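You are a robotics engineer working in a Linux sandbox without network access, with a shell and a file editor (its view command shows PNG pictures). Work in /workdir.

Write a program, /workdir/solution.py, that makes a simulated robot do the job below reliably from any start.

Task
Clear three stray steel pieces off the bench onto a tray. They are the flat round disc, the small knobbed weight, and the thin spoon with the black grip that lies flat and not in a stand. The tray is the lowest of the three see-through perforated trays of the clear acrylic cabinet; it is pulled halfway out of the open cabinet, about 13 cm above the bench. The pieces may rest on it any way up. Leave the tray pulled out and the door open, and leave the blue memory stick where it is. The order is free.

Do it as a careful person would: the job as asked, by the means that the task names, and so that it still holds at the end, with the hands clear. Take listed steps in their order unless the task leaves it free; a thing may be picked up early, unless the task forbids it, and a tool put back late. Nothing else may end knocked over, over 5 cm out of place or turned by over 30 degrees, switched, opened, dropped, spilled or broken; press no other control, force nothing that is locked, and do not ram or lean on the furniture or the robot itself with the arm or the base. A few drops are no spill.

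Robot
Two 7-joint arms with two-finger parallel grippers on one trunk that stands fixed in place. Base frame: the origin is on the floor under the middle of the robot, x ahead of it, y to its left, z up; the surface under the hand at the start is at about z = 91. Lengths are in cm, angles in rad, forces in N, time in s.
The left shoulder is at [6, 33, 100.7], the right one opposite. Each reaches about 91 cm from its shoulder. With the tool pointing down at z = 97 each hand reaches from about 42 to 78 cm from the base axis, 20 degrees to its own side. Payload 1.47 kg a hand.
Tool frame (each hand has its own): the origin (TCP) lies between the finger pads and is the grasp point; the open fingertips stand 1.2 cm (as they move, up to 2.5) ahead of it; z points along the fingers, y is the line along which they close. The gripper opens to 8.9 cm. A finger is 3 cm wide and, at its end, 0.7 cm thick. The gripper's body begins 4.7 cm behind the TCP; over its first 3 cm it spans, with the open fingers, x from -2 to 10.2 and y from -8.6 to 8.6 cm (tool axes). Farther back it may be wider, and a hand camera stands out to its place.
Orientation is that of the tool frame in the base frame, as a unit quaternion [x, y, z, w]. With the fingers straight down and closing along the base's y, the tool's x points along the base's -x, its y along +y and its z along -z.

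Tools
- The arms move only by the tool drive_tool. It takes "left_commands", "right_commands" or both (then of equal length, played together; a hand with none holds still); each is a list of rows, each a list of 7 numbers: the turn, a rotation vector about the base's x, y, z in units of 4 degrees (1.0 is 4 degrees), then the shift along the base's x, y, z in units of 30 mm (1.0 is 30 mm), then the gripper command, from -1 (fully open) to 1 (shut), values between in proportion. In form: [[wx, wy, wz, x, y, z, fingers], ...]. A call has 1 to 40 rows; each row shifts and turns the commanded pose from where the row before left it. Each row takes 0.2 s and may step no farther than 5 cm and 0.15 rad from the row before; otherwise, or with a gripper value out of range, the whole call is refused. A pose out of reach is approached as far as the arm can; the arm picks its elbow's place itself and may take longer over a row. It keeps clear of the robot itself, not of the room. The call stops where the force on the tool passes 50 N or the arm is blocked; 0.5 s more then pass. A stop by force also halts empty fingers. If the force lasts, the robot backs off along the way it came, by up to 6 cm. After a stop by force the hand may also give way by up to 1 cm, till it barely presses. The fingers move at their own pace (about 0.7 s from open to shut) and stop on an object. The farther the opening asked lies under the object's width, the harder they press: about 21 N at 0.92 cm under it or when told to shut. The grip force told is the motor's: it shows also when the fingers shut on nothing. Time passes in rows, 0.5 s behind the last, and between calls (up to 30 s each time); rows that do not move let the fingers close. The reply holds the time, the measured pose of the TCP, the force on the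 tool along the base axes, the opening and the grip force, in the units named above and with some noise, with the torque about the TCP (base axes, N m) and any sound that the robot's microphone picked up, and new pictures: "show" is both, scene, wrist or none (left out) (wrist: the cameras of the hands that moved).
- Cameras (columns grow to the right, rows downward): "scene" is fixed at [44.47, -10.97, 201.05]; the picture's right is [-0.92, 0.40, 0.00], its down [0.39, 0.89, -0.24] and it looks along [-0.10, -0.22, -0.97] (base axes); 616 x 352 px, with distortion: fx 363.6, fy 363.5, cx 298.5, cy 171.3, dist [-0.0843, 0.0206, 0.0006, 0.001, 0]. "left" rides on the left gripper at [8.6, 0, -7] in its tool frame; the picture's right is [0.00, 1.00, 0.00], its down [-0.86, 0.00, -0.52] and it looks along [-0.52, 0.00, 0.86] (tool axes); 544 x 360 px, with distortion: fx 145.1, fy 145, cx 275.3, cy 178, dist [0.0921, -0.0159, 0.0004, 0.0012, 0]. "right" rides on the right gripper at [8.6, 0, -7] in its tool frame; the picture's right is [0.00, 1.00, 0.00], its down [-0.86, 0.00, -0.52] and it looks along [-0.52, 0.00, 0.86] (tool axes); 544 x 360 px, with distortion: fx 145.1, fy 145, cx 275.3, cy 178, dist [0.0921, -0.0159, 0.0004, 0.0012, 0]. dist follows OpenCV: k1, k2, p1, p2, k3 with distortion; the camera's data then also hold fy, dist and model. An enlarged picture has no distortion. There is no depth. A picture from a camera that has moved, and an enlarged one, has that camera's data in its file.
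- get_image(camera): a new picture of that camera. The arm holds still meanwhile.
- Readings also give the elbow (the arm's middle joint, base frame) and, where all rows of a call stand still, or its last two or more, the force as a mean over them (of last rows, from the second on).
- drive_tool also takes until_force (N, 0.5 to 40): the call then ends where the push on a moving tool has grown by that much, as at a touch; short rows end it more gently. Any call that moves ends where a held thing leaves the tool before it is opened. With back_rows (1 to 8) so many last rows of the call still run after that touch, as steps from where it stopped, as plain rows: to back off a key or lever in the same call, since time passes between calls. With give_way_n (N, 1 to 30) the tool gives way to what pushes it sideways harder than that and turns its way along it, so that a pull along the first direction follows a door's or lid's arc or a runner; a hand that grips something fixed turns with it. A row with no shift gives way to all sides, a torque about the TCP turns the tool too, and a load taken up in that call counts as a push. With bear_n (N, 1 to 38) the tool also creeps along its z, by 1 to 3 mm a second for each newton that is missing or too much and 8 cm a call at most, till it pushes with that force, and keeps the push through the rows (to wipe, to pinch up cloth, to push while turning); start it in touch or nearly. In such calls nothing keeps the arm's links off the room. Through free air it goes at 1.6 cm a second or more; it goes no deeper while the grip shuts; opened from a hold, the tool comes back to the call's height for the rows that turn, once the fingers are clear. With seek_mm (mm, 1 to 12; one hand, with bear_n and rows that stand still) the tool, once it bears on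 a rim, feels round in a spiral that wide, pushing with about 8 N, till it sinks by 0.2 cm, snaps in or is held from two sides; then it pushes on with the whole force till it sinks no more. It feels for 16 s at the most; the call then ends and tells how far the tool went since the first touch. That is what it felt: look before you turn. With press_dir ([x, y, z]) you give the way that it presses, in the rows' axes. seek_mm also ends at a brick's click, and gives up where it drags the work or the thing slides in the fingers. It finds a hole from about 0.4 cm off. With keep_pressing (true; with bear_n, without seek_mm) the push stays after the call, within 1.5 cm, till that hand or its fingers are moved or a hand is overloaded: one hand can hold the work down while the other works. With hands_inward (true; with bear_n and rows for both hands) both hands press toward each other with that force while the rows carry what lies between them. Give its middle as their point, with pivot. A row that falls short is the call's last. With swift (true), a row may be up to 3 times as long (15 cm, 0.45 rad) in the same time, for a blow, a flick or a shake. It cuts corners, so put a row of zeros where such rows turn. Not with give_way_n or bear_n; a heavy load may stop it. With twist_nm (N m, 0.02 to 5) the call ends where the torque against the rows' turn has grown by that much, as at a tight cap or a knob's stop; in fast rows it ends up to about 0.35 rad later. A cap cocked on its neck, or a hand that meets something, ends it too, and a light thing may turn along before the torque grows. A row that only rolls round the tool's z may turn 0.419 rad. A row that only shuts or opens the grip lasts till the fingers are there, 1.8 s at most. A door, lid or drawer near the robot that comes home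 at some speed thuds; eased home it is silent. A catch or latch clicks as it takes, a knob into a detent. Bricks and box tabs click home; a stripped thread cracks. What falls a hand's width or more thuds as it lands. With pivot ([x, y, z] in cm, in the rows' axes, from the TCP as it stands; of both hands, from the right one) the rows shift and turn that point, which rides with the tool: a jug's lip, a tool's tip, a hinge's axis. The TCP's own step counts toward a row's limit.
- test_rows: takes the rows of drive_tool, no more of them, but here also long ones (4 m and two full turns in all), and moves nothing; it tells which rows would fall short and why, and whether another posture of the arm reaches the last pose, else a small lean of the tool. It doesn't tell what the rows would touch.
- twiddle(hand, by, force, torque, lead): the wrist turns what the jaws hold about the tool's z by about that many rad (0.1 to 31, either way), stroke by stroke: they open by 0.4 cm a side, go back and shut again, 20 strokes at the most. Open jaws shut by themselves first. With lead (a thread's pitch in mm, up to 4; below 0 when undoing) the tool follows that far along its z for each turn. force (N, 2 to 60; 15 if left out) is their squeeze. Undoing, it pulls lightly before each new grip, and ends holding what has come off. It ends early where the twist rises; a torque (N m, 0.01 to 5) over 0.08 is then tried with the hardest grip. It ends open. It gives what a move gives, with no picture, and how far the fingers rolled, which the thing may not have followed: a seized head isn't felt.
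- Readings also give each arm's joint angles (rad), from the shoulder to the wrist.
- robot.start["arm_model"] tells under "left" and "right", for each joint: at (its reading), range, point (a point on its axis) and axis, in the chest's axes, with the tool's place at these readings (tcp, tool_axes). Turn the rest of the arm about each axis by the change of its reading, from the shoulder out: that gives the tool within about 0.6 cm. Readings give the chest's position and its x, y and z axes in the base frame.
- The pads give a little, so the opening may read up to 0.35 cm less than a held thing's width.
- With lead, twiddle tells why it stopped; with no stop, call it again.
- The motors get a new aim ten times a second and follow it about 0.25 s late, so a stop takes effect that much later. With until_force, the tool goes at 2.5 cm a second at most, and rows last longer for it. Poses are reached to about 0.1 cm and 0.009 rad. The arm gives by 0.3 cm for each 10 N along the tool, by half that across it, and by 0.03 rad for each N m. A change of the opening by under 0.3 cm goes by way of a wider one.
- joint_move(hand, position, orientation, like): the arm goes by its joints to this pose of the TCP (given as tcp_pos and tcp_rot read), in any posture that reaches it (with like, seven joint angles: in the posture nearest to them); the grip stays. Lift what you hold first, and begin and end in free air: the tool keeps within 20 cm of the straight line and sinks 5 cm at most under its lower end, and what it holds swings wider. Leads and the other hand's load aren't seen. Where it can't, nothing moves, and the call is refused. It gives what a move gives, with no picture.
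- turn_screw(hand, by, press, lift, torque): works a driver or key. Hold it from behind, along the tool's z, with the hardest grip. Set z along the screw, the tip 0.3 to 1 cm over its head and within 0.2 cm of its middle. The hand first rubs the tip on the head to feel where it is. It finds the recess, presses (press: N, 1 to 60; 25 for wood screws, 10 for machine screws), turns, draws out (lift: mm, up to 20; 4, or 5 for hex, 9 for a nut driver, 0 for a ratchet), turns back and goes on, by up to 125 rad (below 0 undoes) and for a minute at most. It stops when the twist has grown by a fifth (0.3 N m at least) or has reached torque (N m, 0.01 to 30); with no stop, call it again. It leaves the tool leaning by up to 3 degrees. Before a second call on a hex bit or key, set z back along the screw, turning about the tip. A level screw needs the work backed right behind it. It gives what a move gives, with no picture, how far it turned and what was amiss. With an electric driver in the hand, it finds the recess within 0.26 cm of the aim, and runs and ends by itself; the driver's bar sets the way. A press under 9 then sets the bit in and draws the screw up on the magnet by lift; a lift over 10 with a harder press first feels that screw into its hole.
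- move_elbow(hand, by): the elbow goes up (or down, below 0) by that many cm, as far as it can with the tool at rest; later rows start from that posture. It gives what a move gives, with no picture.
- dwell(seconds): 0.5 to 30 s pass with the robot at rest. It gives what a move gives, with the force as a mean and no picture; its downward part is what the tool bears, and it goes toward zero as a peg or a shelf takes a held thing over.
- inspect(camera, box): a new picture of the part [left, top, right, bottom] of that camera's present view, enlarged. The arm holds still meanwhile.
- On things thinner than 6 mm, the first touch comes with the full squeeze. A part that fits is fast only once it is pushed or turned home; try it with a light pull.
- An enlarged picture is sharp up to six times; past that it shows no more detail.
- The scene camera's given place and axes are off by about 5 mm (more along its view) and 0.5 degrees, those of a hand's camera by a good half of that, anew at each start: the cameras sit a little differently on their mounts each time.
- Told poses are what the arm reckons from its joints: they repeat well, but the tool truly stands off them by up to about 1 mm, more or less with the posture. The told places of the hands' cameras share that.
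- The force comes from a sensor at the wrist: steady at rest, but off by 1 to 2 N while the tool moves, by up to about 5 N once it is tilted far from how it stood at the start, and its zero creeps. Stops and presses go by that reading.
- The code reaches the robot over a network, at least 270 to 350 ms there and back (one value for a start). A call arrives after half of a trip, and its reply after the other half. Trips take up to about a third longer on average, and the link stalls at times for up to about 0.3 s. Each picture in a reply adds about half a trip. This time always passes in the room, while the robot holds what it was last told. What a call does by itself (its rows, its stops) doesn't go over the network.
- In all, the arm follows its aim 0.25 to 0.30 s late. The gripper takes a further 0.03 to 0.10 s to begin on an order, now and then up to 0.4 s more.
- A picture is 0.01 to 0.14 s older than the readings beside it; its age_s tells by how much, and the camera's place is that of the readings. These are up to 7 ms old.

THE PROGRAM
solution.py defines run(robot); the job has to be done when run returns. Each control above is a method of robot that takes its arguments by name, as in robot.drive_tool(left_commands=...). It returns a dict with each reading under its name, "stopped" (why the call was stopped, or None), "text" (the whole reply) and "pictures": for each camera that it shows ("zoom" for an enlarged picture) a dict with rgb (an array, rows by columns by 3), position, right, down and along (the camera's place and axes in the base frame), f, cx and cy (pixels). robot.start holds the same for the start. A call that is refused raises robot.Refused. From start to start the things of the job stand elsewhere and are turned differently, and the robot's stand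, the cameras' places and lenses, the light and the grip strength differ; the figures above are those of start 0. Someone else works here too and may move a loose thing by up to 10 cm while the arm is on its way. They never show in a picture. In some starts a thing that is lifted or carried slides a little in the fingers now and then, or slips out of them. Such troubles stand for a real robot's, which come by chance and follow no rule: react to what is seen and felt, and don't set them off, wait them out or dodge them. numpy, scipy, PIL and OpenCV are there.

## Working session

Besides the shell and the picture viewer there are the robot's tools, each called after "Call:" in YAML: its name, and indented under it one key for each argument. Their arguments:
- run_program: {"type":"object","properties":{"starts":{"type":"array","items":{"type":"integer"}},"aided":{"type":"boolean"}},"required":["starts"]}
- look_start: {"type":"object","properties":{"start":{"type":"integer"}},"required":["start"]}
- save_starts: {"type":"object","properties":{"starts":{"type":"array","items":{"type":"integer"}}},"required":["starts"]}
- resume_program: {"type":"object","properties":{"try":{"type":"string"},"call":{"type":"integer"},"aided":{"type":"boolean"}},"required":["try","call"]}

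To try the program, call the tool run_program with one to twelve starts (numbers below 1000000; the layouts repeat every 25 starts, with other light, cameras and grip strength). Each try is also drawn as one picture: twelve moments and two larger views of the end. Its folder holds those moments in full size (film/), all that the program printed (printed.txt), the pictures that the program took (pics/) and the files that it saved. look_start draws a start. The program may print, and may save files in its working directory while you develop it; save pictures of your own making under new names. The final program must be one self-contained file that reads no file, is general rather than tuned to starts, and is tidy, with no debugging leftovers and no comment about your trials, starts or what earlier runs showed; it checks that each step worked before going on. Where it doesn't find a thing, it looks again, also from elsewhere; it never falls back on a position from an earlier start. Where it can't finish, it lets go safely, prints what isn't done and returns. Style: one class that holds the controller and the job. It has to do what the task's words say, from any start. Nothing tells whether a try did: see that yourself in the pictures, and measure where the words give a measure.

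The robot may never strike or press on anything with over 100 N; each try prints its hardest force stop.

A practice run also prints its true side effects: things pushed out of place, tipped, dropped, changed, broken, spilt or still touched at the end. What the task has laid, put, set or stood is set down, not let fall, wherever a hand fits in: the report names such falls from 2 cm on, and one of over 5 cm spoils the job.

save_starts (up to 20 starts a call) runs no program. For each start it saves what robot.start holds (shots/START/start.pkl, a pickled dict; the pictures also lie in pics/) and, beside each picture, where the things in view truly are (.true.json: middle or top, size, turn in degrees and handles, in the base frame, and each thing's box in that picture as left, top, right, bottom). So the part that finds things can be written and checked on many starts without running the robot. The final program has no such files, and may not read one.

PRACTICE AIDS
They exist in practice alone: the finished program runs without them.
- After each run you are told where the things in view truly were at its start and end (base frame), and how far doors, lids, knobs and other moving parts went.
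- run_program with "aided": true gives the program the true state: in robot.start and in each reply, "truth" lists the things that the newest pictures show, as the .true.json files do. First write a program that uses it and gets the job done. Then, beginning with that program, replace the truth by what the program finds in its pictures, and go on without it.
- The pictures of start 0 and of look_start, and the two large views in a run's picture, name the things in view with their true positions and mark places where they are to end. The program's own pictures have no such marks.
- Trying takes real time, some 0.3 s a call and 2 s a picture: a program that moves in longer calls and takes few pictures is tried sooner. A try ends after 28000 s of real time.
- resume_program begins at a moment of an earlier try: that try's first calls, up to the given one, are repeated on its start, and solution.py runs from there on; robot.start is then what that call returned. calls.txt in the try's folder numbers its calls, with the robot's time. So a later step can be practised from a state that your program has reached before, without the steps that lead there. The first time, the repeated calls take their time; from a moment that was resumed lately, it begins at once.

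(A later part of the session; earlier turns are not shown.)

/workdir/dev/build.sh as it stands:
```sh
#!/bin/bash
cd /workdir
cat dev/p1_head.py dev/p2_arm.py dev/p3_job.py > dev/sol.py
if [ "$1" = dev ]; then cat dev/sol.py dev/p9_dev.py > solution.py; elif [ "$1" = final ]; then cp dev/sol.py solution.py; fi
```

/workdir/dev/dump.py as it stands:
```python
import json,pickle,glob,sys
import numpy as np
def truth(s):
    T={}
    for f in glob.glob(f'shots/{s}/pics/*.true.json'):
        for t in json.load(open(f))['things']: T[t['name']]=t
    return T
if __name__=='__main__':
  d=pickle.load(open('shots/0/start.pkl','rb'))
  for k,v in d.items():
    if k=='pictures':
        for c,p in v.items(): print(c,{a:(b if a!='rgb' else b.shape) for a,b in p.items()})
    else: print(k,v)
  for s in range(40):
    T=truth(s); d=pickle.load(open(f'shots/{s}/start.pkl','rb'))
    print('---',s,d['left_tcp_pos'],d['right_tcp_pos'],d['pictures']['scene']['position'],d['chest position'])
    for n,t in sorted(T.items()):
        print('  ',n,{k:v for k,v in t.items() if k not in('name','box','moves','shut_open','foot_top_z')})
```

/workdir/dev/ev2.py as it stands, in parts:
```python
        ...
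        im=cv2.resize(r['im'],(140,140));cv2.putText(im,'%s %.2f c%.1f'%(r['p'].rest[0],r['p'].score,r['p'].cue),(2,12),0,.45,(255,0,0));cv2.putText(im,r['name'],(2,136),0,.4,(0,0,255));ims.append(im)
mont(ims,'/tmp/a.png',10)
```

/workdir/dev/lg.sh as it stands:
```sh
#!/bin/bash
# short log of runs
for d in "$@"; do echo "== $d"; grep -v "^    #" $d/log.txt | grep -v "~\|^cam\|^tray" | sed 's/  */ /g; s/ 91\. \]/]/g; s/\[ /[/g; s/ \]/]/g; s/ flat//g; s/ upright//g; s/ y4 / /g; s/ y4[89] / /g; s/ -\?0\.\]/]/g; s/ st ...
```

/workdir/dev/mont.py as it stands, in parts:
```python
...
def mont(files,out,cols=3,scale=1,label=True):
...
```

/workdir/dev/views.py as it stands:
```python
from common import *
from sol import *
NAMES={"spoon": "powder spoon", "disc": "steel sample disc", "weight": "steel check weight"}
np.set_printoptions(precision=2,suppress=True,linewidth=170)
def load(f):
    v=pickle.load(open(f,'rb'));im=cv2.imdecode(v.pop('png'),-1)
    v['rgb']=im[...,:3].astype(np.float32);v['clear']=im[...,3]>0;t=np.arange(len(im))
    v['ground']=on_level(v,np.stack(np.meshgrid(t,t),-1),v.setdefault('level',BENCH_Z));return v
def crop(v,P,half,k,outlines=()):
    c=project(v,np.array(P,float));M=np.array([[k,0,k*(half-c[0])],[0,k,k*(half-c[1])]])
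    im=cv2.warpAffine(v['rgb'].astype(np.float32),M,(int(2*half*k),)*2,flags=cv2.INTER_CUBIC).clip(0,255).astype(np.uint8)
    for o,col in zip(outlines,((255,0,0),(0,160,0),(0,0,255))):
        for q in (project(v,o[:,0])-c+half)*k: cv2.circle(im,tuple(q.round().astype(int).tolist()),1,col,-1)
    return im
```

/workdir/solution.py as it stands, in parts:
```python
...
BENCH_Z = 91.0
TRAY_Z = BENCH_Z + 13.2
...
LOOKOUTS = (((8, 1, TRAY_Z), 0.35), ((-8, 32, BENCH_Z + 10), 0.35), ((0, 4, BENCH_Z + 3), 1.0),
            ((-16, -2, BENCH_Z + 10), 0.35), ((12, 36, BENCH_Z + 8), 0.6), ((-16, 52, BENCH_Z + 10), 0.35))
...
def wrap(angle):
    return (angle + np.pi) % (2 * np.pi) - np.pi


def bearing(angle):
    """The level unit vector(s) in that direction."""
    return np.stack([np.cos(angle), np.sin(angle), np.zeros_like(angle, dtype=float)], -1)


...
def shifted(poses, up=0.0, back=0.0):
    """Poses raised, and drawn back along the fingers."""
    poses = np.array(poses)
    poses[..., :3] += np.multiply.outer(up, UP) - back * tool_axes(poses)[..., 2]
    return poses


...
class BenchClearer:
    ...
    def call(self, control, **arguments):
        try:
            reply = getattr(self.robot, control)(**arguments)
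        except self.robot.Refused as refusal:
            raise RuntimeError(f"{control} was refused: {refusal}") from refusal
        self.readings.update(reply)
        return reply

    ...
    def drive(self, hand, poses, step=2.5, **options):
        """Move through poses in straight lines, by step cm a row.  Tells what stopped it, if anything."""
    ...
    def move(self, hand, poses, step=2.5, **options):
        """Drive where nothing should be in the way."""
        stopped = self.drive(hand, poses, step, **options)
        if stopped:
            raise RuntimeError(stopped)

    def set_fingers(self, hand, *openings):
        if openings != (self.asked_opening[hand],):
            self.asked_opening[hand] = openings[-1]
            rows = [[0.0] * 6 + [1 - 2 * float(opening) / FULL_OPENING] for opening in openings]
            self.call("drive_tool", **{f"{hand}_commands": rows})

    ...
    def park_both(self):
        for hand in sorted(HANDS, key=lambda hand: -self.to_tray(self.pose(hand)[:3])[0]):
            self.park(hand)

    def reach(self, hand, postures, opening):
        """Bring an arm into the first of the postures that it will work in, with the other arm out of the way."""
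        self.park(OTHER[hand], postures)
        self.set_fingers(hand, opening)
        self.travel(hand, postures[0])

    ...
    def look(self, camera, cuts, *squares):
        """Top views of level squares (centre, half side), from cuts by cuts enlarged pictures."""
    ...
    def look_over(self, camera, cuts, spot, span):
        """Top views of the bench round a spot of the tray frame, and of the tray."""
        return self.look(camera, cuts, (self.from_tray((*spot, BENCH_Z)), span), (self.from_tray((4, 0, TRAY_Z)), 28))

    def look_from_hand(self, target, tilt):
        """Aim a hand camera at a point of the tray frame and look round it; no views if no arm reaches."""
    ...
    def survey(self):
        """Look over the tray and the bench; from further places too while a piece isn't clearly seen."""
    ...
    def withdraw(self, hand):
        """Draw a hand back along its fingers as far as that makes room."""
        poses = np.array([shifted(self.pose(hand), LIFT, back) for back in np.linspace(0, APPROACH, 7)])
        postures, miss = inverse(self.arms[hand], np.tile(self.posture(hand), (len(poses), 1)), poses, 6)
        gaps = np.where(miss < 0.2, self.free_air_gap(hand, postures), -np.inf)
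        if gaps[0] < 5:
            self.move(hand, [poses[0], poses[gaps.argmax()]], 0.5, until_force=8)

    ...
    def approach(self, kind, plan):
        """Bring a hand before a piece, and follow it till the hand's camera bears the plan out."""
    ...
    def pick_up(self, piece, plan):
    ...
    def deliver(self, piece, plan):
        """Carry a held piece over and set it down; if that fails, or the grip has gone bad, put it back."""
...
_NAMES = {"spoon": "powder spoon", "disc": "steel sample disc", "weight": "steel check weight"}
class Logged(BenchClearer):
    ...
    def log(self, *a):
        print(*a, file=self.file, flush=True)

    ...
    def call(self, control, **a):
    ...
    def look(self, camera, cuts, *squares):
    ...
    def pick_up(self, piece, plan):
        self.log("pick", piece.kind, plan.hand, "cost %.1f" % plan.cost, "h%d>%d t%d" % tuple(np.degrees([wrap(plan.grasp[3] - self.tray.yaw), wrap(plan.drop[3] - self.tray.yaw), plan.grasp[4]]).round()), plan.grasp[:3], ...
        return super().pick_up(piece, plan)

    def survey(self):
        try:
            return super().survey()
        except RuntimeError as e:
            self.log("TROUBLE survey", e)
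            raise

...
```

```bash
cd /workdir; dev/lg.sh runs/013_start19 | cut -c1-330 | head -50; grep "~" runs/013_start19/log.txt | head; cat dev/common.py | head -60; cat dev/mont.py
```

```text
== runs/013_start19
v1 v2 v3 refined 0.70 [0.4 1.3] shelf [16.97 -0.11 104.2] -4.0
identify 18s spoon [-12. -1.7] y94 s0.53 err[0.1 0.1] | disc [-20.7 11.1] y3 s0.99 err[0.1 0.3] | weight [-2.1 38.3] y3 s0.29 err[-0.1 0.]
v4 close weight [-1.7 38.2] y3 s0.30 err[0.2 -0.1]
pick weight left cost 0.8 h-41>-30 t45
TROUBLE stopped in row 10 (left hand): the held thing left the tool; the commanded pose is now the measured one
v5 v6 refined 0.68 [0.34 1.53] shelf [17.05 -0.27 104.2] -4.2
identify 15s spoon [-12.1 -1.7] y94 s0.59 err[0. 0.3] | disc [-20.8 10.8] s1.00 err[0.1 0.3] | weight [1.7 28.2] s0.10 err[3.3 -0.5 0.9]
v7 identify 19s spoon [-12.1 -1.7] y94 s0.59 err[0. 0.3] | disc [-20.8 10.8] s1.44 err[0.1 0.3] | weight [1.7 28.2] s0.10 err[3.3 -0.5 0.9]
v8 identify 24s spoon [-12.1 -1.7] y94 s0.85 err[0. 0.3] | disc [-20.8 10.8] s1.75 err[0.1 0.3] | weight [1.7 28.2] s0.10 err[3.3 -0.5 0.9]
v9 identify 27s spoon [-12.1 -1.7] y94 s1.10 err[0. 0.3] | disc [-20.8 10.8] s2.20 err[0.1 0.3] | weight [1.7 28.2] s0.10 err[3.3 -0.5 0.9]
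v10 identify 24s spoon [-12.1 -1.7] y94 s1.10 err[0. 0.3] | disc [-20.8 10.8] s2.20 err[0.1 0.3] | weight [1.6 29.6] s0.31 err[3.3 0.9 0.9]
v11 close disc [-20.6 10.4] s0.46 err[0.2 -0.1]
pick disc left cost 0.9 h-11>-15 t45
v12 close disc [7.4 2.9 104.2] s0.44 err[0.2 -0.1]
v13 close spoon [-12.1 -2.1] y93 s0.35 err[0. -0.1]
pick spoon left cost 1.8 h-86>0 t55
v14 close spoon [14.1 10.5 104.2] y-179 s0.41 err[0.2 0.]
TROUBLE no way to take the weight
v15 v16 refined 0.60 [0.46 1.29] shelf [16.91 -0.04 104.2] -4.2
identify 12s spoon [14. 10.8 104.2] y-179 s0.63 err[0.2 0.] | disc [7.2 3.2 104.2] s0.96 err[0.1 -0.1] | weight [1.8 28.2] s0.05 err[3.4 -0.8 0.9]
v17 identify 15s spoon [14. 10.8 104.2] y-179 s0.63 err[0.2 0.] | disc [7.2 3.2 104.2] s1.30 err[0.1 -0.1] | weight [1.8 28.2] s0.08 err[3.4 -0.8 0.9]
v18 identify 18s spoon [13.8 10.5 104.2] y177 s0.91 err[-0.1 -0.] | disc [7.2 3.2 104.2] s1.59 err[0.1 -0.1] | weight [1.8 28.2] s0.08 err[3.4 -0.8 0.9]
v19 identify 16s spoon [13.8 10.5 104.2] y177 s0.91 err[-0.1 -0.] | disc [7.2 3.2 104.2] s1.59 err[0.1 -0.1] | weight [1.8 28.2] s0.08 err[3.4 -0.8 0.9]
v20 identify 20s spoon [13.8 10.5 104.2] y177 s1.07 err[-0.1 -0.] | disc [7.1 3.5 104.2] s2.06 err[0.1 0.2] | weight [1.4 29.7] s0.16 err[3.2 0.8 0.9]
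TROUBLE no way to take the weight
v21 v22 refined 0.58 [0.46 1.11] shelf [16.9 0.1 104.2] -4.1
identify 12s spoon [14. 11. 104.2] y-179 s0.64 err[0.2 0.1] | disc [7.2 3.4 104.2] s1.02 err[0.2 -0.1] | weight [1.8 28.1] s0.02 err[3.4 -1. 0.9]
v23 identify 16s spoon [14. 11. 104.2] y-179 s0.64 err[0.2 0.1] | disc [7.2 3.4 104.2] s1.35 err[0.2 -0.1] | weight [1.8 28.1] s0.04 err[3.4 -1. 0.9]
v24 identify 18s spoon [14. 11. 104.2] y-179 s0.87 err[0.2 0.1] | disc [7.2 3.4 104.2] s1.64 err[0.2 -0.1] | weight [1.8 28.1] s0.04 err[3.4 -1. 0.9]
v25 identify 19s spoon [14. 11. 104.2] y-179 s0.87 err[0.2 0.1] | disc [7.2 3.4 104.2] s1.64 err[0.2 -0.1] | weight [1.8 28.1] s0.04 err[3.4 -1. 0.9]
v26 identify 20s spoon [14. 11. 104.2] y-179 s1.03 err[0.2 0.1] | disc [7.2 3.4 104.2] s2.11 err[0.2 -0.1] | weight [1.5 29.9] s0.07 err[3.2 0.8 0.9]
v27 identify 20s spoon [14. 11. 104.2] y-179 s1.03 err[0.2 0.1] | disc [7.2 3.4 104.2] s2.11 err[0.2 -0.1] | weight [1.5 29.9] s0.07 err[3.2 0.8 0.9]
TROUBLE no way to take the weight
v28 v29 refined 0.63 [0.4 1.34] shelf [16.97 -0.09 104.2] -4.2
identify 16s spoon [14. 10.9 104.2] y-179 s0.71 err[0.1 0.2] | disc [7.2 3.3 104.2] s1.13 err[0.1 0.1] | weight [-1.5 29.] s0.01 err[0.2 0.3 0.9]
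v30 identify 16s spoon [14. 10.9 104.2] y-179 s0.71 err[0.1 0.2] | disc [7.2 3.3 104.2] s1.49 err[0.1 0.1] | weight lying [-28.2 28.] y-87 s0.03 err[-26.6 0.7]
v31 identify 20s spoon [14. 10.9 104.2] y-179 s1.00 err[0.1 0.2] | disc [7.2 3.3 104.2] s1.77 err[0.1 0.1] | weight lying [-28.2 28.] y-87 s0.03 err[-26.6 0.7]
v32 identify 21s spoon [14. 10.9 104.2] y-179 s1.00 err[0.1 0.2] | disc [7.2 3.3 104.2] s1.77 err[0.1 0.1] | weight lying [-28.2 28.] y-87 s0.03 err[-26.6 0.7]
v33 identify 22s spoon [14. 10.9 104.2] y-179 s1.14 err[0.1 0.2] | disc [7.2 3.3 104.2] s2.24 err[0.1 0.1] | weight [1.6 29.8] s0.04 err[3.3 1. 0.9]
v34 identify 25s spoon [14. 10.9 104.2] y-179 s1.14 err[0.1 0.2] | disc [7.2 3.3 104.2] s2.24 err[0.1 0.1] | weight [1.6 29.8] s0.04 err[3.3 1. 0.9]
TROUBLE no way to take the weight
v35 v36 refined 0.58 [0.4 1.1] shelf [16.95 0.12 104.2] -4.1
identify 11s spoon [14. 11. 104.2] y-179 s0.64 err[0.1 0.] | disc [7.3 3.4 104.2] s1.00 err[0.2 -0.1] | weight [1.8 28.1] s0.01 err[3.4 -1. 0.9]
v37 identify 13s spoon [14. 11. 104.2] y-179 s0.64 err[0.1 0.] | disc [7.3 3.4 104.2] s1.35 err[0.2 -0.1] | weight lying [-28.3 28.2] y-88 s0.03 err[-26.6 0.6]
v38 identify 18s spoon [14. 11. 104.2] y-179 s0.82 err[0.1 0.] | disc [7.3 3.4 104.2] s1.63 err[0.2 -0.1] | weight lying [-28.3 28.2] y-88 s0.03 err[-26.6 0.6]
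v39 identify 18s spoon [14. 11. 104.2] y-179 s0.82 err[0.1 0.] | disc [7.3 3.4 104.2] s1.63 err[0.2 -0.1] | weight lying [-28.3 28.2] y-88 s0.03 err[-26.6 0.6]
v40 identify 18s spoon [14. 11. 104.2] y-179 s0.98 err[0.1 0.] | disc [7.1 3.6 104.2] s2.11 err[0. 0.2] | weight lying [-28.3 28.2] y-88 s0.03 err[-26.6 0.6]
v41 identify 21s spoon [14. 11. 104.2] y-179 s0.98 err[0.1 0.] | disc [7.1 3.6 104.2] s2.11 err[0. 0.2] | weight lying [-28.3 28.2] y-88 s0.03 err[-26.6 0.6]
v42 TROUBLE the weight isn't where it should be
      ~ steel check weight [71.0, 31.2, 93.0] -> [66.8, 35.5, 98.5] 0 -110.0
      ~ steel check weight [66.8, 35.5, 98.5] -> [70.7, 21.6, 92.1] 90 -173.0
      ~ blue memory stick [73.0, 22.8, 91.5] -> [73.7, 24.3, 91.5] 0 -89.0
      ~ steel sample disc [50.1, 5.0, 91.4] -> [44.0, 6.8, 98.4] 0 84.0
      ~ steel sample disc [44.0, 6.8, 98.4] -> [64.1, 0.1, 98.4] 0 81.0
      ~ steel sample disc [64.1, 0.1, 98.4] -> [77.6, -4.4, 107.6] 0 80.0
      ~ steel sample disc [77.6, -4.4, 107.6] -> [77.6, -4.4, 104.6] 0 79.0
      ~ powder spoon [58.0, -3.0, 92.4] -> [58.0, 4.4, 98.4] 90 9.0
      ~ powder spoon [58.0, 4.4, 98.4] -> [60.7, 4.5, 98.3] 90 -83.0
      ~ powder spoon [60.7, 4.5, 98.3] -> [79.8, 2.9, 108.9] 83 178.0
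import sys,pickle,glob,json,os
import numpy as np, cv2
sys.path.insert(0,'/workdir/dev'); os.chdir('/workdir')
from dump import truth
from mont import mont
def true_frame(s):
    sh=truth(s%25)['lower acrylic shelf']; yaw=np.radians(sh['yaw']-90)
    u=np.array([np.cos(yaw),np.sin(yaw),0]); v=np.array([u[1],-u[0],0])
    return np.array([*sh['top'][:2],0]),u,v
def proj(p,P):
    d=np.asarray(P,float)-p['position']; z=d@np.array(p['along']); x=d@np.array(p['right'])/z; y=d@np.array(p['down'])/z
    if 'dist' in p:
        k1,k2,p1,p2,k3=p['dist']; r=x*x+y*y; g=1+r*(k1+r*(k2+r*k3))
        x,y=x*g+2*p1*x*y+p2*(r+2*x*x),y*g+p1*(r+2*y*y)+2*p2*x*y
    return np.stack([p['cx']+p['f']*x,p['cy']+p.get('fy',p['f'])*y],-1)
def loadpic(f):
    p={k:(np.array(v) if isinstance(v,list) else v) for k,v in json.load(open(f[:-4]+'.json')).items()}
    p['rgb']=cv2.imread(f)[:,:,::-1].copy(); return p
def tilesets():
    for f in sorted(glob.glob('runs/00[45]_start*/tiles.pkl'),key=lambda f:int(f.split('start')[1].split('/')[0])):
        yield int(f.split('start')[1].split('/')[0]),pickle.load(open(f,'rb'))
def ortho(tiles,P):
    out=np.zeros(P.shape,np.uint8)
    for t in tiles:
        q=proj(t,P).astype(np.float32); h,w=t['rgb'].shape[:2]
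        m=(q[...,0]>0)&(q[...,0]<w-1)&(q[...,1]>0)&(q[...,1]<h-1)
        out[m]=cv2.remap(t['rgb'],q,None,cv2.INTER_LINEAR)[m]
    return out
import sys
from PIL import Image, ImageDraw
def mont(files,out,cols=3,scale=1,label=True):
    ims=[Image.open(f).convert('RGB') if isinstance(f,str) else Image.fromarray(f).convert('RGB') for f in files]
    ims=[i.resize((int(i.width*scale),int(i.height*scale)),Image.LANCZOS) for i in ims]
    w=max(i.width for i in ims);h=max(i.height for i in ims)
    W=Image.new('RGB',(w*cols,h*((len(ims)+cols-1)//cols)))
    for k,i in enumerate(ims):
        if label and isinstance(files[k],str): ImageDraw.Draw(i).text((2,2),files[k].replace('runs/','').replace('pics/',''),fill=(255,0,0))
        W.paste(i,(w*(k%cols),h*(k//cols)))
    W.save(out)
if __name__=='__main__':
    mont(sys.argv[4:],sys.argv[1],int(sys.argv[2]),float(sys.argv[3]))
```

```bash
cd /workdir/dev && export OMP_NUM_THREADS=1 OPENBLAS_NUM_THREADS=1 && python - <<'E'
from views import *
import glob
v=pickle.load(open('../runs/013_start19/view05a.pkl','rb'))
for k,t in v['truth'].items():
    if 'vial' not in k: print(k,t)
for f in sorted(glob.glob('../runs/01[123]_*/view*a.pkl')):
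    v=pickle.load(open(f,'rb'))
    t=v['truth'].get(NAMES['weight'])
    if t and abs(t.get('tilt',0))>20: print(f[8:],v['camera'],v.get('cuts'),t['centre'],t.get('tilt'),t.get('yaw'),end=' | ')
E
```

```text
Traceback (most recent call last):
  File "<stdin>", line 3, in <module>
FileNotFoundError: [Errno 2] No such file or directory: '../runs/013_start19/view05a.pkl'
```

```bash
cd /workdir/dev && export OMP_NUM_THREADS=1 OPENBLAS_NUM_THREADS=1 && python - <<'E'
from views import *
import glob
v=pickle.load(open('runs/013_start19/view05a.pkl','rb'))
for k,t in v['truth'].items():
    if 'weight' in k or 'stick' in k: print(k,t)
from collections import Counter
c=Counter()
for f in sorted(glob.glob('runs/01[123]_*/view*a.pkl')):
    v=pickle.load(open(f,'rb'))
    t=v['truth'].get(NAMES['weight'])
    if t and abs(t.get('tilt',0))>20: c[f.split('/')[1],v['camera'],v.get('cuts')]+=1
print(c)
ims=[]
for n in (5,6,7,8,9,10,42,16,17,20,27,49):
    v=load('runs/013_start19/view%02da.pkl'%n)
    t=v['truth'][NAMES['weight']]
    im=crop(v,t['centre'],45,4)
    cv2.putText(im,'%d %s'%(n,v['camera']),(3,15),0,0.5,(255,0,0))
    ims.append(im)
mont(ims,'/tmp/a.png',4)
E
```

```text
steel check weight {'name': 'steel check weight', 'centre': [70.7, 21.6, 92.1], 'size': [2.2, 2.2, 4.0], 'yaw': -173.0, 'tilt': 90, 'foot_top_z': [90.5, 93.7]}
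blue memory stick {'name': 'blue memory stick', 'centre': [73.7, 24.3, 91.5], 'size': [6.3, 2.2, 1.1], 'yaw': -89.0, 'tilt': 0, 'foot_top_z': [91.0, 92.1]}
Counter({('013_start19', 'left', 2): 31, ('013_start19', 'scene', 3): 6, ('013_start19', 'left', 1): 5, ('013_start19', 'right', 2): 3})
```

View /tmp/a.png

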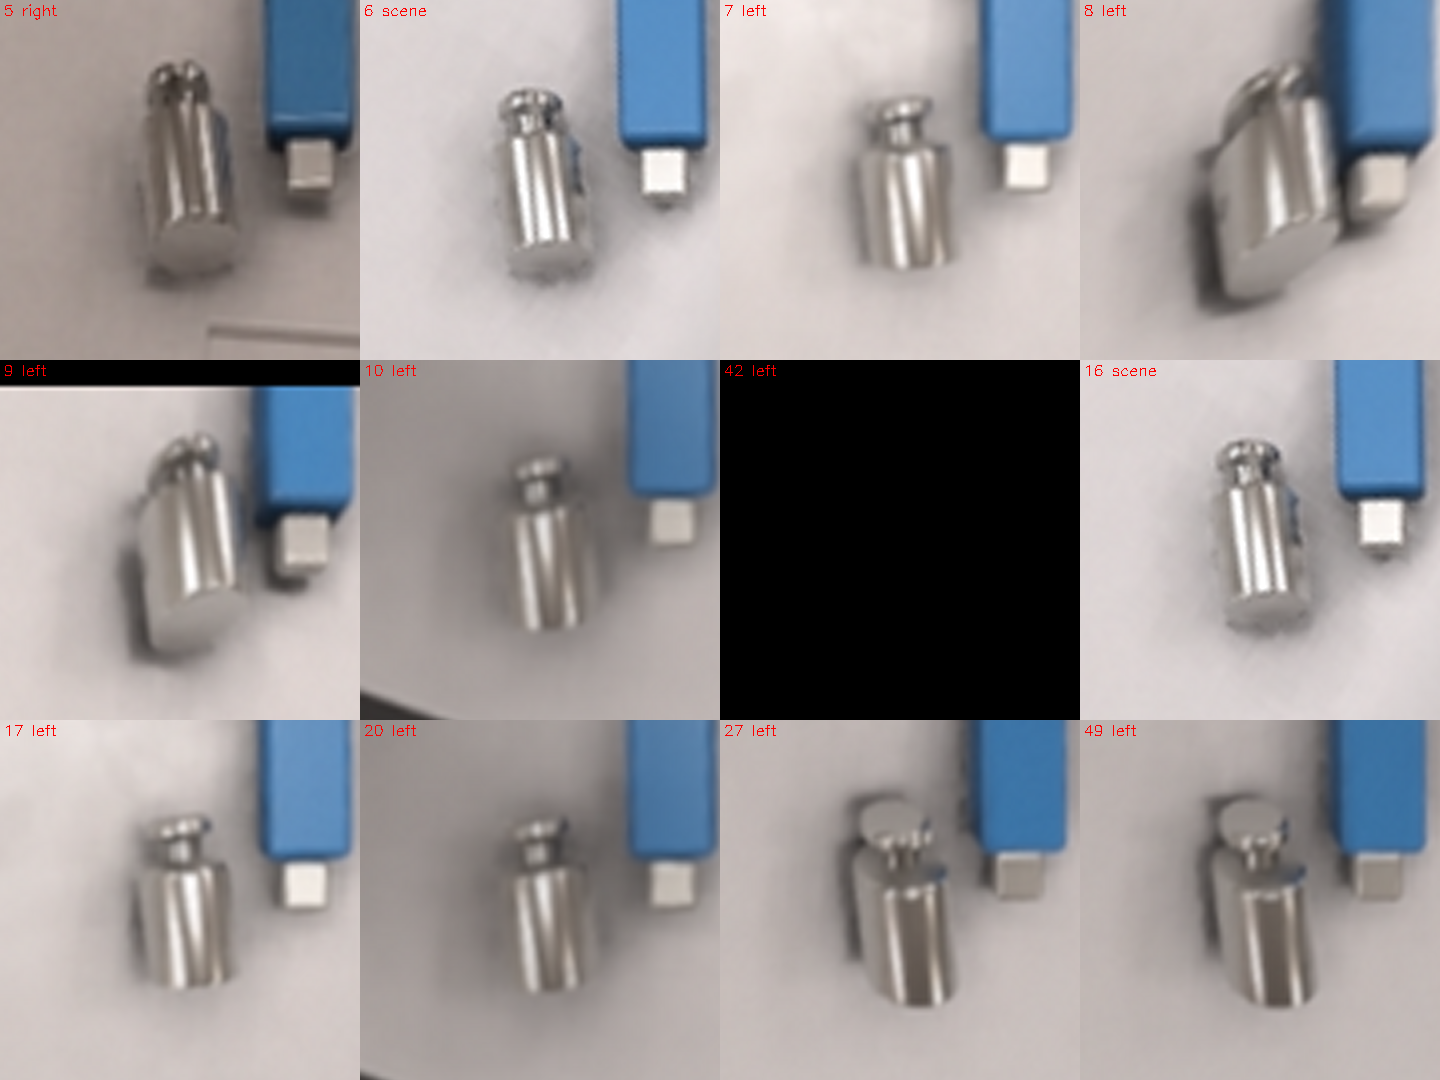

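```bash
cd /workdir && cp solution.py dev/solution_013.py && cat > dev/p8_lay.py <<'E'


class Lay(Logged):
    def true_lying(self, yaw):
        self.call("get_image", camera="scene")
        t = self.truth[_NAMES["weight"]]
        a = np.radians(t["yaw"] - 90)
        self.log("truth", t, "expected axis", np.degrees(yaw))
        if t["tilt"] < 45: return None
        yaw = yaw + wrap(4 * (a - yaw)) / 4
        o = np.array([*t["centre"][:2], BENCH_Z]) - 0.6 * bearing(yaw)
        return Record(kind="weight", rest="lying", origin=o, yaw=yaw, score=1, evidence=1)

    def run(self):
        self.survey()
        plan = self.approach("weight", self.plan(self.pieces["weight"]))
        piece, hand = self.pieces["weight"], plan.hand
        self.pick_up(piece, plan)
        self.move(hand, plan.way[:2], 1.0)
        pose = plan.way[1].copy()
        pose[4] -= 1.05
        pose[3] += np.random.default_rng(int(abs(pose[0]) * 1e4)).uniform(-0.6, 0.6)
        self.drive(hand, [pose], 2.0)
        self.drive(hand, [shifted(pose, -10)], 0.5, until_force=4)
        self.set_fingers(hand, 3, 5)
        self.drive(hand, [shifted(self.pose(hand), 8)], 1.5)
        self.park_both()
        piece = self.true_lying(pose[3])
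        self.pieces["weight"] = piece
        self.log("LYING", piece.origin, np.degrees(piece.yaw))
        self.look_over("scene", 3, (-3, 22), 56)
        for lookout in LOOKOUTS[:4]:
            self.look_from_hand(*lookout)
        plan = self.plan(piece)
        self.log("plan", plan.cost)
        if np.isinf(plan.cost): return
        self.reach(plan.hand, np.linspace(plan.posture, plan.last_posture, 4), 5)
        self.look(plan.hand, 1, (piece.origin, 14))
        self.pick_up(piece, plan)
        self.deliver(piece, plan)
        self.withdraw(plan.hand)
        self.log("LYING", piece.origin, np.degrees(piece.yaw))
        self.look(plan.hand, 1, (np.r_[piece.origin[:2], TRAY_Z], 14))
        self.look_from_hand(*LOOKOUTS[0])
        self.park_both()
        self.look_over("scene", 3, (-3, 22), 56)


def run(robot):
    job = Lay(robot)
    try:
        job.run()
    except Exception:
        job.log(traceback.format_exc()[-600:])
E
dev/build.sh dev && cat dev/p8_lay.py >> solution.py && python -c "import solution"
```

```text
(no output)
```

Call:
run_program:
  starts: [20,22,23,24,9,15]
  aided: true

```text
start 20: the program ran to its end; ended at 89 s after 47 calls; force stops 0; side effects: none; picture: runs/014_start20/film.png
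truly, at the start (base frame, cm): powder spoon middle [58.0, -3.0, 92.4], turned 91.0 degrees; lower acrylic shelf top [87.2, -8.4, 104.2], turned -94.0 degrees; steel sample disc middle [47.8, 22.0, 91.4], turned -57.0 degrees; steel check weight middle [72.6, 13.8, 93.0], turned -84.0 degrees; acrylic cabinet door middle [65.5, -28.9, 116.3], turned to 100.0 degrees (shut 0.0, open 100.0)
truly, at the end (base frame, cm): powder spoon middle [58.0, -3.0, 92.4], turned 91.0 degrees; lower acrylic shelf top [87.2, -8.4, 104.2], turned -94.0 degrees; steel sample disc middle [47.8, 22.0, 91.4], turned -57.0 degrees; steel check weight middle [64.8, 15.4, 92.1], turned -74.0 degrees; blue memory stick middle [73.0, 22.8, 91.5], turned -90.0 degrees; lower acrylic tray middle [86.4, -8.4, 103.9], slid to 17.0 (shut 0.0, open 17.0); acrylic cabinet door middle [65.5, -28.9, 116.3], turned to 100.0 degrees (shut 0.0, open 100.0); balance power key middle [82.7, 54.5, 95.9], slid to -0.0 (shut 0.0, open 0.2); balance tare key middle [86.7, 54.5, 95.9], slid to -0.0 (shut 0.0, open 0.2)
truly, parts that move: acrylic cabinet door turns from 0 (shut) to 100 (open) degrees: 100 at the start, 100 to 100 on the way, 100 at the end; lower acrylic tray slides from 0 (shut) to 170 (open) mm: 170 at the start, 170 to 170 on the way, 170 at the end; middle acrylic tray slides from 0 (shut) to 170 (open) mm: 0 at the start, 0 to 0 on the way, 0 at the end; top acrylic tray slides from 0 (shut) to 170 (open) mm: 0 at the start, 0 to 0 on the way, 0 at the end; balance power key slides from 0 (shut) to 2 (open) mm: -0 at the start, -0 to -0 on the way, -0 at the end; balance tare key slides from 0 (shut) to 2 (open) mm: -0 at the start, -0 to -0 on the way, -0 at the end; balance calibrate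 key slides from 0 (shut) to 2 (open) mm: -0 at the start, -0 to -0 on the way, -0 at the end

start 22: the program ran to its end; ended at 81 s after 47 calls; force stops 0; side effects: check weight was dropped, not set down; steel check weight was let fall 5 cm into its place; picture: runs/014_start22/film.png
truly, at the start (base frame, cm): powder spoon middle [58.0, -3.0, 92.4], turned 91.0 degrees; lower acrylic shelf top [87.2, -8.4, 104.2], turned -94.0 degrees; steel sample disc middle [51.3, 20.7, 91.4], turned 28.0 degrees; steel check weight middle [66.9, -4.8, 93.0], turned -151.0 degrees; acrylic cabinet door middle [65.5, -28.9, 116.3], turned to 100.0 degrees (shut 0.0, open 100.0)
truly, at the end (base frame, cm): powder spoon middle [58.0, -3.0, 92.4], turned 91.0 degrees; lower acrylic shelf top [87.3, -8.4, 104.2], turned -94.0 degrees; steel sample disc middle [51.3, 20.7, 91.4], turned 28.0 degrees; steel check weight middle [67.8, -4.6, 92.1], turned -117.0 degrees; lower acrylic tray middle [86.5, -8.4, 103.9], slid to 16.95 (shut 0.0, open 17.0); blue memory stick middle [73.0, 22.8, 91.5], turned -90.0 degrees; acrylic cabinet door middle [65.5, -28.9, 116.3], turned to 100.0 degrees (shut 0.0, open 100.0); black dust blower middle [91.5, -32.8, 98.0], turned -90.0 degrees
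truly, parts that move: acrylic cabinet door turns from 0 (shut) to 100 (open) degrees: 100 at the start, 100 to 100 on the way, 100 at the end; lower acrylic tray slides from 0 (shut) to 170 (open) mm: 170 at the start, 169.5 to 170 on the way, 169.5 at the end; top acrylic tray slides from 0 (shut) to 170 (open) mm: 0 at the start, 0 to 0 on the way, 0 at the end; middle acrylic tray slides from 0 (shut) to 170 (open) mm: 0 at the start, 0 to 0 on the way, 0 at the end; balance power key slides from 0 (shut) to 2 (open) mm: -0 at the start, -0 to -0 on the way, -0 at the end

start 23: the program ran to its end; ended at 88 s after 43 calls; force stops 0; side effects: check weight is still touched; picture: runs/014_start23/film.png
truly, at the start (base frame, cm): powder spoon middle [58.0, -8.0, 92.4], turned 91.0 degrees; lower acrylic shelf top [87.2, -13.4, 104.2], turned -94.0 degrees; steel sample disc middle [57.1, 10.1, 91.4], turned -142.0 degrees; steel check weight middle [59.5, 25.6, 93.0], turned -111.0 degrees; acrylic cabinet door middle [65.5, -33.9, 116.3], turned to 100.0 degrees (shut 0.0, open 100.0)
truly, at the end (base frame, cm): powder spoon middle [58.0, -8.0, 92.4], turned 91.0 degrees; lower acrylic shelf top [87.2, -13.4, 104.2], turned -94.0 degrees; steel sample disc middle [57.1, 10.1, 91.4], turned -142.0 degrees; steel check weight middle [53.3, 19.1, 97.5], turned -110.0 degrees; blue memory stick middle [73.0, 17.8, 91.5], turned -90.0 degrees
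truly, parts that move: acrylic cabinet door turns from 0 (shut) to 100 (open) degrees: 100 at the start, 100 to 100 on the way, 100 at the end; lower acrylic tray slides from 0 (shut) to 170 (open) mm: 170 at the start, 170 to 170 on the way, 170 at the end; top acrylic tray slides from 0 (shut) to 170 (open) mm: 0 at the start, 0 to 0 on the way, 0 at the end; middle acrylic tray slides from 0 (shut) to 170 (open) mm: 0 at the start, 0 to 0 on the way, 0 at the end; balance power key slides from 0 (shut) to 2 (open) mm: -0 at the start, -0 to -0 on the way, -0 at the end; balance tare key slides from 0 (shut) to 2 (open) mm: -0 at the start, -0 to -0 on the way, -0 at the end; balance calibrate key slides from 0 (shut) to 2 (open) mm: -0 at the start, -0 to -0 on the way, -0 at the end

start 24: the program ran to its end; ended at 210 s after 131 calls; force stops 0; side effects: none; picture: runs/014_start24/film.png
truly, at the start (base frame, cm): powder spoon middle [35.4, -39.6, 92.4], turned 46.0 degrees; lower acrylic shelf top [52.2, -64.1, 104.2], turned -139.0 degrees; steel sample disc middle [77.9, -23.6, 91.4], turned -171.0 degrees; steel check weight middle [41.9, -39.0, 93.0], turned -143.0 degrees; acrylic cabinet door middle [22.3, -63.2, 116.3], turned to 100.0 degrees (shut 0.0, open 100.0); lower acrylic tray middle [51.7, -63.5, 103.9], slid to 17.0 (shut 0.0, open 17.0)
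truly, at the end (base frame, cm): powder spoon middle [35.4, -39.6, 92.4], turned 46.0 degrees; lower acrylic shelf top [52.2, -64.1, 104.2], turned -139.0 degrees; steel sample disc middle [77.9, -23.6, 91.4], turned -171.0 degrees; steel check weight middle [42.4, -59.4, 105.3], turned -169.0 degrees; acrylic cabinet door middle [22.3, -63.2, 116.3], turned to 100.0 degrees (shut 0.0, open 100.0); lower acrylic tray middle [51.7, -63.5, 103.9], slid to 17.0 (shut 0.0, open 17.0)
truly, parts that move: acrylic cabinet door turns from 0 (shut) to 100 (open) degrees: 100 at the start, 100 to 100 on the way, 100 at the end; lower acrylic tray slides from 0 (shut) to 170 (open) mm: 170 at the start, 170 to 170 on the way, 170 at the end; top acrylic tray slides from 0 (shut) to 170 (open) mm: 0 at the start, 0 to 0 on the way, 0 at the end; middle acrylic tray slides from 0 (shut) to 170 (open) mm: 0 at the start, 0 to 0 on the way, 0 at the end; balance power key slides from 0 (shut) to 2 (open) mm: -0 at the start, -0 to -0 on the way, -0 at the end; green water tap turns from 0 (shut) to 180 (open) degrees: 0 at the start, 0 to 0 on the way, 0 at the end

start 9: the program ran to its end; ended at 219 s after 121 calls; force stops 0; side effects: none; picture: runs/014_start9/film.png
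truly, at the start (base frame, cm): powder spoon middle [38.0, -13.0, 92.4], turned 91.0 degrees; lower acrylic shelf top [67.2, -18.4, 104.2], turned -94.0 degrees; steel sample disc middle [53.0, 3.9, 91.4], turned 106.0 degrees; steel check weight middle [36.7, 14.1, 93.0], turned -149.0 degrees; acrylic cabinet door middle [45.5, -38.9, 116.3], turned to 100.0 degrees (shut 0.0, open 100.0); blue memory stick middle [53.0, 12.8, 91.5], turned -90.0 degrees; lower acrylic tray middle [66.4, -18.4, 103.9], slid to 17.0 (shut 0.0, open 17.0)
truly, at the end (base frame, cm): powder spoon middle [38.0, -13.0, 92.4], turned 91.0 degrees; lower acrylic shelf top [67.2, -18.4, 104.2], turned -94.0 degrees; steel sample disc middle [53.0, 3.9, 91.4], turned 106.0 degrees; steel check weight middle [56.6, -21.8, 105.3], turned 56.0 degrees; lower acrylic tray middle [66.4, -18.4, 103.9], slid to 17.0 (shut 0.0, open 17.0); acrylic cabinet door middle [45.5, -38.9, 116.3], turned to 100.0 degrees (shut 0.0, open 100.0); middle acrylic tray middle [83.4, -19.6, 116.1], slid to 0.0 (shut 0.0, open 17.0); top acrylic tray middle [83.4, -19.6, 127.9], slid to 0.0 (shut 0.0, open 17.0); clear acrylic cabinet middle [84.2, -19.6, 116.0], turned -94.0 degrees; black dust blower middle [71.5, -42.8, 98.0], turned -90.0 degrees; blue memory stick middle [53.0, 12.8, 91.5], turned -90.0 degrees
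truly, parts that move: acrylic cabinet door turns from 0 (shut) to 100 (open) degrees: 100 at the start, 100 to 100 on the way, 100 at the end; lower acrylic tray slides from 0 (shut) to 170 (open) mm: 170 at the start, 170 to 170 on the way, 170 at the end; middle acrylic tray slides from 0 (shut) to 170 (open) mm: 0 at the start, 0 to 0 on the way, 0 at the end; top acrylic tray slides from 0 (shut) to 170 (open) mm: 0 at the start, 0 to 0 on the way, 0 at the end; balance power key slides from 0 (shut) to 2 (open) mm: -0 at the start, -0 to -0 on the way, -0 at the end; balance tare key slides from 0 (shut) to 2 (open) mm: -0 at the start, -0 to -0 on the way, -0 at the end; balance calibrate key slides from 0 (shut) to 2 (open) mm: -0 at the start, -0 to -0 on the way, -0 at the end; balance front door slides from 0 (shut) to 160 (open) mm: 0 at the start, 0 to 0 on the way, 0 at the end

start 15: the program ran to its end; ended at 218 s after 141 calls; force stops 0; side effects: none; picture: runs/014_start15/film.png
truly, at the start (base frame, cm): powder spoon middle [71.4, 3.6, 92.4], turned 136.0 degrees; lower acrylic shelf top [95.9, 20.4, 104.2], turned -49.0 degrees; steel sample disc middle [70.3, 41.9, 91.4], turned 44.0 degrees; steel check weight middle [73.1, 27.0, 93.0], turned -29.0 degrees
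truly, at the end (base frame, cm): powder spoon middle [71.4, 3.6, 92.4], turned 136.0 degrees; lower acrylic shelf top [95.9, 20.4, 104.2], turned -49.0 degrees; steel sample disc middle [70.3, 41.9, 91.4], turned 44.0 degrees; steel check weight middle [90.7, 12.5, 105.3], turned -109.0 degrees; balance power key middle [48.2, 61.7, 95.9], slid to -0.0 (shut 0.0, open 0.2); analytical balance middle [42.0, 76.3, 107.2], turned -45.0 degrees
truly, parts that move: balance front door slides from 0 (shut) to 160 (open) mm: 0 at the start, 0 to 0 on the way, 0 at the end; balance power key slides from 0 (shut) to 2 (open) mm: -0 at the start, -0 to -0 on the way, -0 at the end; balance tare key slides from 0 (shut) to 2 (open) mm: -0 at the start, -0 to -0 on the way, -0 at the end; weighing pan slides from 0 (shut) to 3 (open) mm: 0 at the start, 0 to 0 on the way, 0 at the end; acrylic cabinet door turns from 0 (shut) to 100 (open) degrees: 100 at the start, 100 to 100 on the way, 100 at the end; lower acrylic tray slides from 0 (shut) to 170 (open) mm: 170 at the start, 170 to 170 on the way, 170 at the end; middle acrylic tray slides from 0 (shut) to 170 (open) mm: 0 at the start, 0 to 0 on the way, 0 at the end; top acrylic tray slides from 0 (shut) to 170 (open) mm: 0 at the start, 0 to 0 on the way, 0 at the end
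```

```bash
cd /workdir && cp dev/solution_013.py solution.py; for s in 20 22 23 24 9 15; do echo == $s; grep "LYING\|truth\|^plan\|Error\|^pick\|~ steel check" runs/014_start$s/log.txt | cut -c1-200 | sed "s/'name.*'centre'//; s/'size.*'yaw'//; s/'foot.*}//"; done; tail -12 runs/014_start20/log.txt | cut -c1-200; grep -B3 -A3 "stopped" runs/014_start22/log.txt | cut -c1-220|head -20;
```

```text
== 20
pick weight left cost 1.0 h-11>-30 t45 [71.88 14.11 94.15] [ 74.51 -11.5  107.35]
      ~ steel check weight [72.6, 13.9, 93.0] -> [66.6, 15.5, 100.0] 0 -85.0
      ~ steel check weight [66.6, 15.5, 100.0] -> [65.3, 15.6, 99.8] 58 -62.0
      ~ steel check weight [65.3, 15.6, 99.8] -> [65.2, 15.6, 92.9] 59 -62.0
      ~ steel check weight [65.2, 15.6, 92.9] -> [64.8, 15.4, 92.1] 90 -74.0
    raise RuntimeError(f"the {hand} arm fell short of its aim")
RuntimeError: the left arm fell short of its aim
== 22
pick weight left cost 0.8 h-26>-30 t45 [66.28 -4.37 94.15] [ 74.43 -11.42 107.35]
      ~ steel check weight [66.9, -4.8, 93.0] -> [61.4, -1.5, 100.0] 0 -151.0
      ~ steel check weight [61.4, -1.5, 100.0] -> [60.3, -0.9, 99.9] 50 -139.0
      ~ steel check weight [60.3, -0.9, 99.9] -> [60.4, -1.0, 97.6] 52 -138.0
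      ~ steel check weight [60.4, -1.0, 97.6] -> [67.8, -4.6, 92.1] 90 -117.0
    raise RuntimeError(f"the {hand} arm fell short of its aim")
RuntimeError: the left arm fell short of its aim
== 23
pick weight right cost 1.0 h49>-30 t30 [59.29 25.25 94.24] [ 74.87 -16.78 107.44]
      ~ steel check weight [59.5, 25.6, 93.0] -> [56.3, 22.2, 101.5] 0 -111.0
      ~ steel check weight [56.3, 22.2, 101.5] -> [56.0, 21.9, 101.4] 15 -111.0
      ~ steel check weight [56.0, 21.9, 101.4] -> [53.3, 19.1, 97.5] 26 -110.0
    raise RuntimeError(f"the {hand} arm fell short of its aim")
RuntimeError: the right arm fell short of its aim
== 24
pick weight right cost 3.2 h-176>165 t-15 [ 41.76 -38.79  94.13] [ 41.04 -58.17 107.33]
      ~ steel check weight [41.9, -39.0, 93.0] -> [40.2, -37.3, 102.4] 1 -143.0
      ~ steel check weight [40.2, -37.3, 102.4] -> [40.4, -38.3, 103.3] 60 -170.0
      ~ steel check weight [40.4, -38.3, 103.3] -> [40.4, -38.3, 98.9] 60 -170.0
      ~ steel check weight [40.4, -38.3, 98.9] -> [43.5, -47.8, 92.1] 90 -166.0
truth {: [43.5, -47.8, 92.1], : -166.0, 'tilt': 90,  expected axis 104.93028088601254
LYING [ 43.65 -48.38  91.  ] 104.0
plan 3.9712444159720803
pick weight right cost 4.0 h-27>-30 t45 [ 43.46 -47.63  94.07] [ 42.4  -59.27 107.27]
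      ~ steel check weight [43.4, -47.8, 92.1] -> [41.8, -41.7, 99.0] 90 -166.0
      ~ steel check weight [41.9, -41.6, 99.0] -> [42.3, -59.4, 108.2] 90 -169.0
      ~ steel check weight [42.3, -59.4, 108.2] -> [42.4, -59.4, 105.3] 90 -169.0
LYING [ 42.55 -60.03 104.2 ] 100.90845904422352
== 9
pick weight left cost 0.5 h-86>-45 t30 [36.72 14.7  94.24] [ 56.87 -21.53 107.44]
      ~ steel check weight [36.7, 14.1, 93.0] -> [36.7, 18.6, 101.5] 0 -148.0
      ~ steel check weight [36.7, 18.6, 101.5] -> [36.4, 19.9, 101.6] 60 -140.0
      ~ steel check weight [36.4, 19.9, 101.6] -> [36.4, 19.9, 92.9] 60 -141.0
      ~ steel check weight [36.4, 19.9, 92.9] -> [37.0, 20.1, 92.1] 90 -157.0
truth {: [37.0, 20.1, 92.1], : -157.0, 'tilt': 90,  expected axis -67.409839343787
LYING [36.77 20.65 91.  ] -67.0
plan 0.8811314785080187
pick weight left cost 0.9 h117>-30 t30 [37.   20.1  94.16] [ 56.78 -21.67 107.36]
      ~ steel check weight [37.0, 20.1, 92.1] -> [38.7, 15.8, 100.5] 90 -157.0
      ~ steel check weight [38.7, 15.8, 100.5] -> [43.6, 5.8, 100.7] 90 164.0
      ~ steel check weight [43.6, 5.8, 100.7] -> [56.7, -21.6, 108.2] 90 57.0
      ~ steel check weight [56.7, -21.6, 108.2] -> [56.7, -21.7, 105.3] 90 57.0
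LYING [ 57.28 -22.   104.2 ] -213.71946161110822
    raise RuntimeError(stopped or f"the {hand} arm took another posture")
RuntimeError: the right arm took another posture
== 15
pick weight left cost 1.3 h-26>-45 t63 [72.22 26.69 93.78] [ 88.87   9.27 106.98]
      ~ steel check weight [73.1, 27.0, 93.0] -> [65.5, 24.8, 97.7] 0 -28.0
      ~ steel check weight [65.5, 24.8, 97.7] -> [64.3, 24.8, 97.4] 60 -81.0
      ~ steel check weight [64.3, 24.8, 97.4] -> [64.4, 24.8, 95.9] 60 -80.0
      ~ steel check weight [64.4, 24.8, 95.9] -> [66.3, 24.6, 92.1] 90 -113.0
truth {: [66.3, 24.6, 92.1], : -113.0, 'tilt': 90,  expected axis -18.345269019974953
LYING [65.75 24.83 91.  ] -22.999999999999996
plan 1.9157676088408042
pick weight left cost 1.9 h-64>-60 t55 [64.88 25.2  93.9 ] [ 89.1   12.76 107.1 ]
      ~ steel check weight [66.3, 24.6, 92.1] -> [59.4, 27.5, 97.9] 90 -113.0
      ~ steel check weight [59.4, 27.5, 97.9] -> [65.7, 24.4, 97.9] 90 -113.0
      ~ steel check weight [65.7, 24.4, 97.9] -> [90.6, 12.4, 108.0] 90 -109.0
      ~ steel check weight [90.6, 12.4, 108.0] -> [90.6, 12.2, 105.3] 90 -109.0
      ~ steel check weight [90.6, 12.2, 105.3] -> [90.7, 12.5, 105.3] 90 -109.0
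LYING [ 89.99  12.45 104.2 ] -19.287606997058894
    #47 t89.1 drive l 7  [ 65.61  15.77 100.13   0.3   -0.26] F [0.1, 0.1, -0.1] w 5.0   
Traceback (most recent call last):
  File "solution.py", line 1359, in run
    job.run()
    ~~~~~~~^^
  File "solution.py", line 1333, in run
    self.drive(hand, [shifted(self.pose(hand), 8)], 1.5)
    ~~~~~~~~~~^^^^^^^^^^^^^^^^^^^^^^^^^^^^^^^^^^^^^^^^^^
  File "solution.py", line 734, in drive
    raise RuntimeError(f"the {hand} arm fell short of its aim")
RuntimeError: the left arm fell short of its aim

      ~ steel check weight [66.9, -4.8, 93.0] -> [61.4, -1.5, 100.0] 0 -151.0
    #44 t76.3 drive l 12  [ 60.69  -1.15 101.18  -0.48  -0.1 ] F [-0.3, -0.2, -0.8] w 2.21   
      ~ steel check weight [61.4, -1.5, 100.0] -> [60.3, -0.9, 99.9] 50 -139.0
    #45 t78.5 drive l 21 4 [60.88 -1.29 98.94 -0.48 -0.13] F [0.9, -0.6, -0.4] w 2.21  stopped in row 7 (left hand): the force on the tool changed by as much as was asked; the commanded pose now li 
      ~ steel check weight [60.3, -0.9, 99.9] -> [60.4, -1.0, 97.6] 52 -138.0
    #46 t80.1 drive l 2  [60.87 -1.26 98.92 -0.48 -0.13] F [-0.4, -0.3, 0.4] w 5.0   
      ~ steel check weight [60.4, -1.0, 97.6] -> [67.8, -4.6, 92.1] 90 -117.0
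```

```bash
cd /workdir && grep -v "~" runs/014_start9/log.txt | tail -22 | head -10 | cut -c1-200; tail -c 1500 runs/014_start9/texts.txt; grep -h "dq" runs/01[234]*/log.txt | sed 's/.*dq//' | awk '{print $1}' | sort -rn | head -12 | tr '\n' ' '
```

```text
    #111 t179.4 drive l 5 5 [36.92 20.14 94.17  1.97  0.52] F [0.2, -0.3, -0.2] w 5.0   
    #112 t181.9 drive l 3  [36.93 20.14 94.18  1.97  0.52] F [0.4, -0.3, -0.2] w 2.2   
    #113 t187.2 drive l 22 8 [ 38.69  15.88 102.55   1.97   0.52] F [0.0, -0.1, -1.2] w 2.2   
    #114 t189.6 drive l 8  [ 43.66   5.9  102.75   1.29   0.53] F [0.1, -0.1, -1.1] w 2.2   
    #115 t194.8 drive l 22  [ 56.88 -21.56 110.32  -0.58   0.52] F [0.3, -0.2, -1.1] w 2.2   
    #116 t199.2 drive l 21 2.5 [ 56.83 -21.66 107.41  -0.58   0.53] F [0.3, 0.6, 0.6] w 2.2  stopped in row 18 (left hand): the force on the tool changed by as much as was asked; the commanded pose no
    #117 t200.8 drive l 2  [ 56.83 -21.67 107.39  -0.59   0.53] F [0.1, -0.1, 0.0] w 5.0   
    #118 t206.1 drive l 22 8 [ 53.06 -19.23 115.87  -0.59   0.53] F [0.3, 0.2, -0.2] w 5.0   
LYING [ 57.28 -22.   104.2 ] -213.71946161110822
  view 11 left 1
 0.0, 1.0]]
118 t: 206.1
left_tcp_pos: [53.06, -19.23, 115.87]
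left_tcp_rot: [0.924, -0.28, 0.249, 0.078]
left_ft_force: [0.3, 0.2, -0.2]
left_moment: [-0.07, 0.02, -0.04]
left_gripper_width: 5.0
left_grip_force: 0.2
left_joint angles: [0.695, 0.473, 0.286, 1.07, -0.319, 1.121, 0.394]
left_elbow: [18.7, 20.4, 124.51]
right_tcp_pos: [11.98, -10.76, 110.7]
right_tcp_rot: [1.0, 0.003, 0.0, -0.002]
right_ft_force: [0.0, 0.0, 0.3]
right_moment: [0.0, 0.0, 0.01]
right_gripper_width: 8.88
right_grip_force: 0.1
right_joint angles: [1.243, -0.829, 0.035, 2.304, 0.028, 1.663, 1.264]
right_elbow: [-0.0, -50.0, 124.4]
left joints allow a turn about the tool's z of: [3.665, -2.793]
chest position: [-0.0, -0.0, 100.69]
chest axes: [[1.0, 0.0, 0.0], [0.0, 1.0, 0.0], [0.0, 0.0, 1.0]]
121 t: 218.4
left_tcp_pos: [53.06, -19.25, 115.86]
left_tcp_rot: [0.924, -0.28, 0.249, 0.078]
left_ft_force: [0.1, 0.0, -0.4]
left_moment: [-0.05, -0.02, -0.01]
left_gripper_width: 5.0
left_grip_force: 0.0
left_joint angles: [0.695, 0.473, 0.286, 1.07, -0.319, 1.122, 0.394]
left_elbow: [18.8, 20.4, 124.51]
right_tcp_pos: [2.26, -14.18, 129.76]
right_tcp_rot: [0.879, -0.384, -0.158, -0.236]
right_ft_force: [-0.2, -1.1, 0.9]
right_moment: [0.06, -0.05, -0.02]
right_gripper_width: 8.88
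right_grip_force: 0.0
right_joint angles: [0.871, -1.1, 0.08, 1.95, 0.503, 1.834, 1.993]
right_elbow: [-9.6, -50.92, 118.6]
chest position: [-0.01, -0.0, 100.69]
chest axes: [[1.0, -0.0001, 0.0], [0.0001, 1.0, 0.0], [0.0, 0.0, 1.0]]
0.51 0.45 0.38 0.38 0.29 0.28 0.27 0.27 0.26 0.25 0.22 0.21 
```

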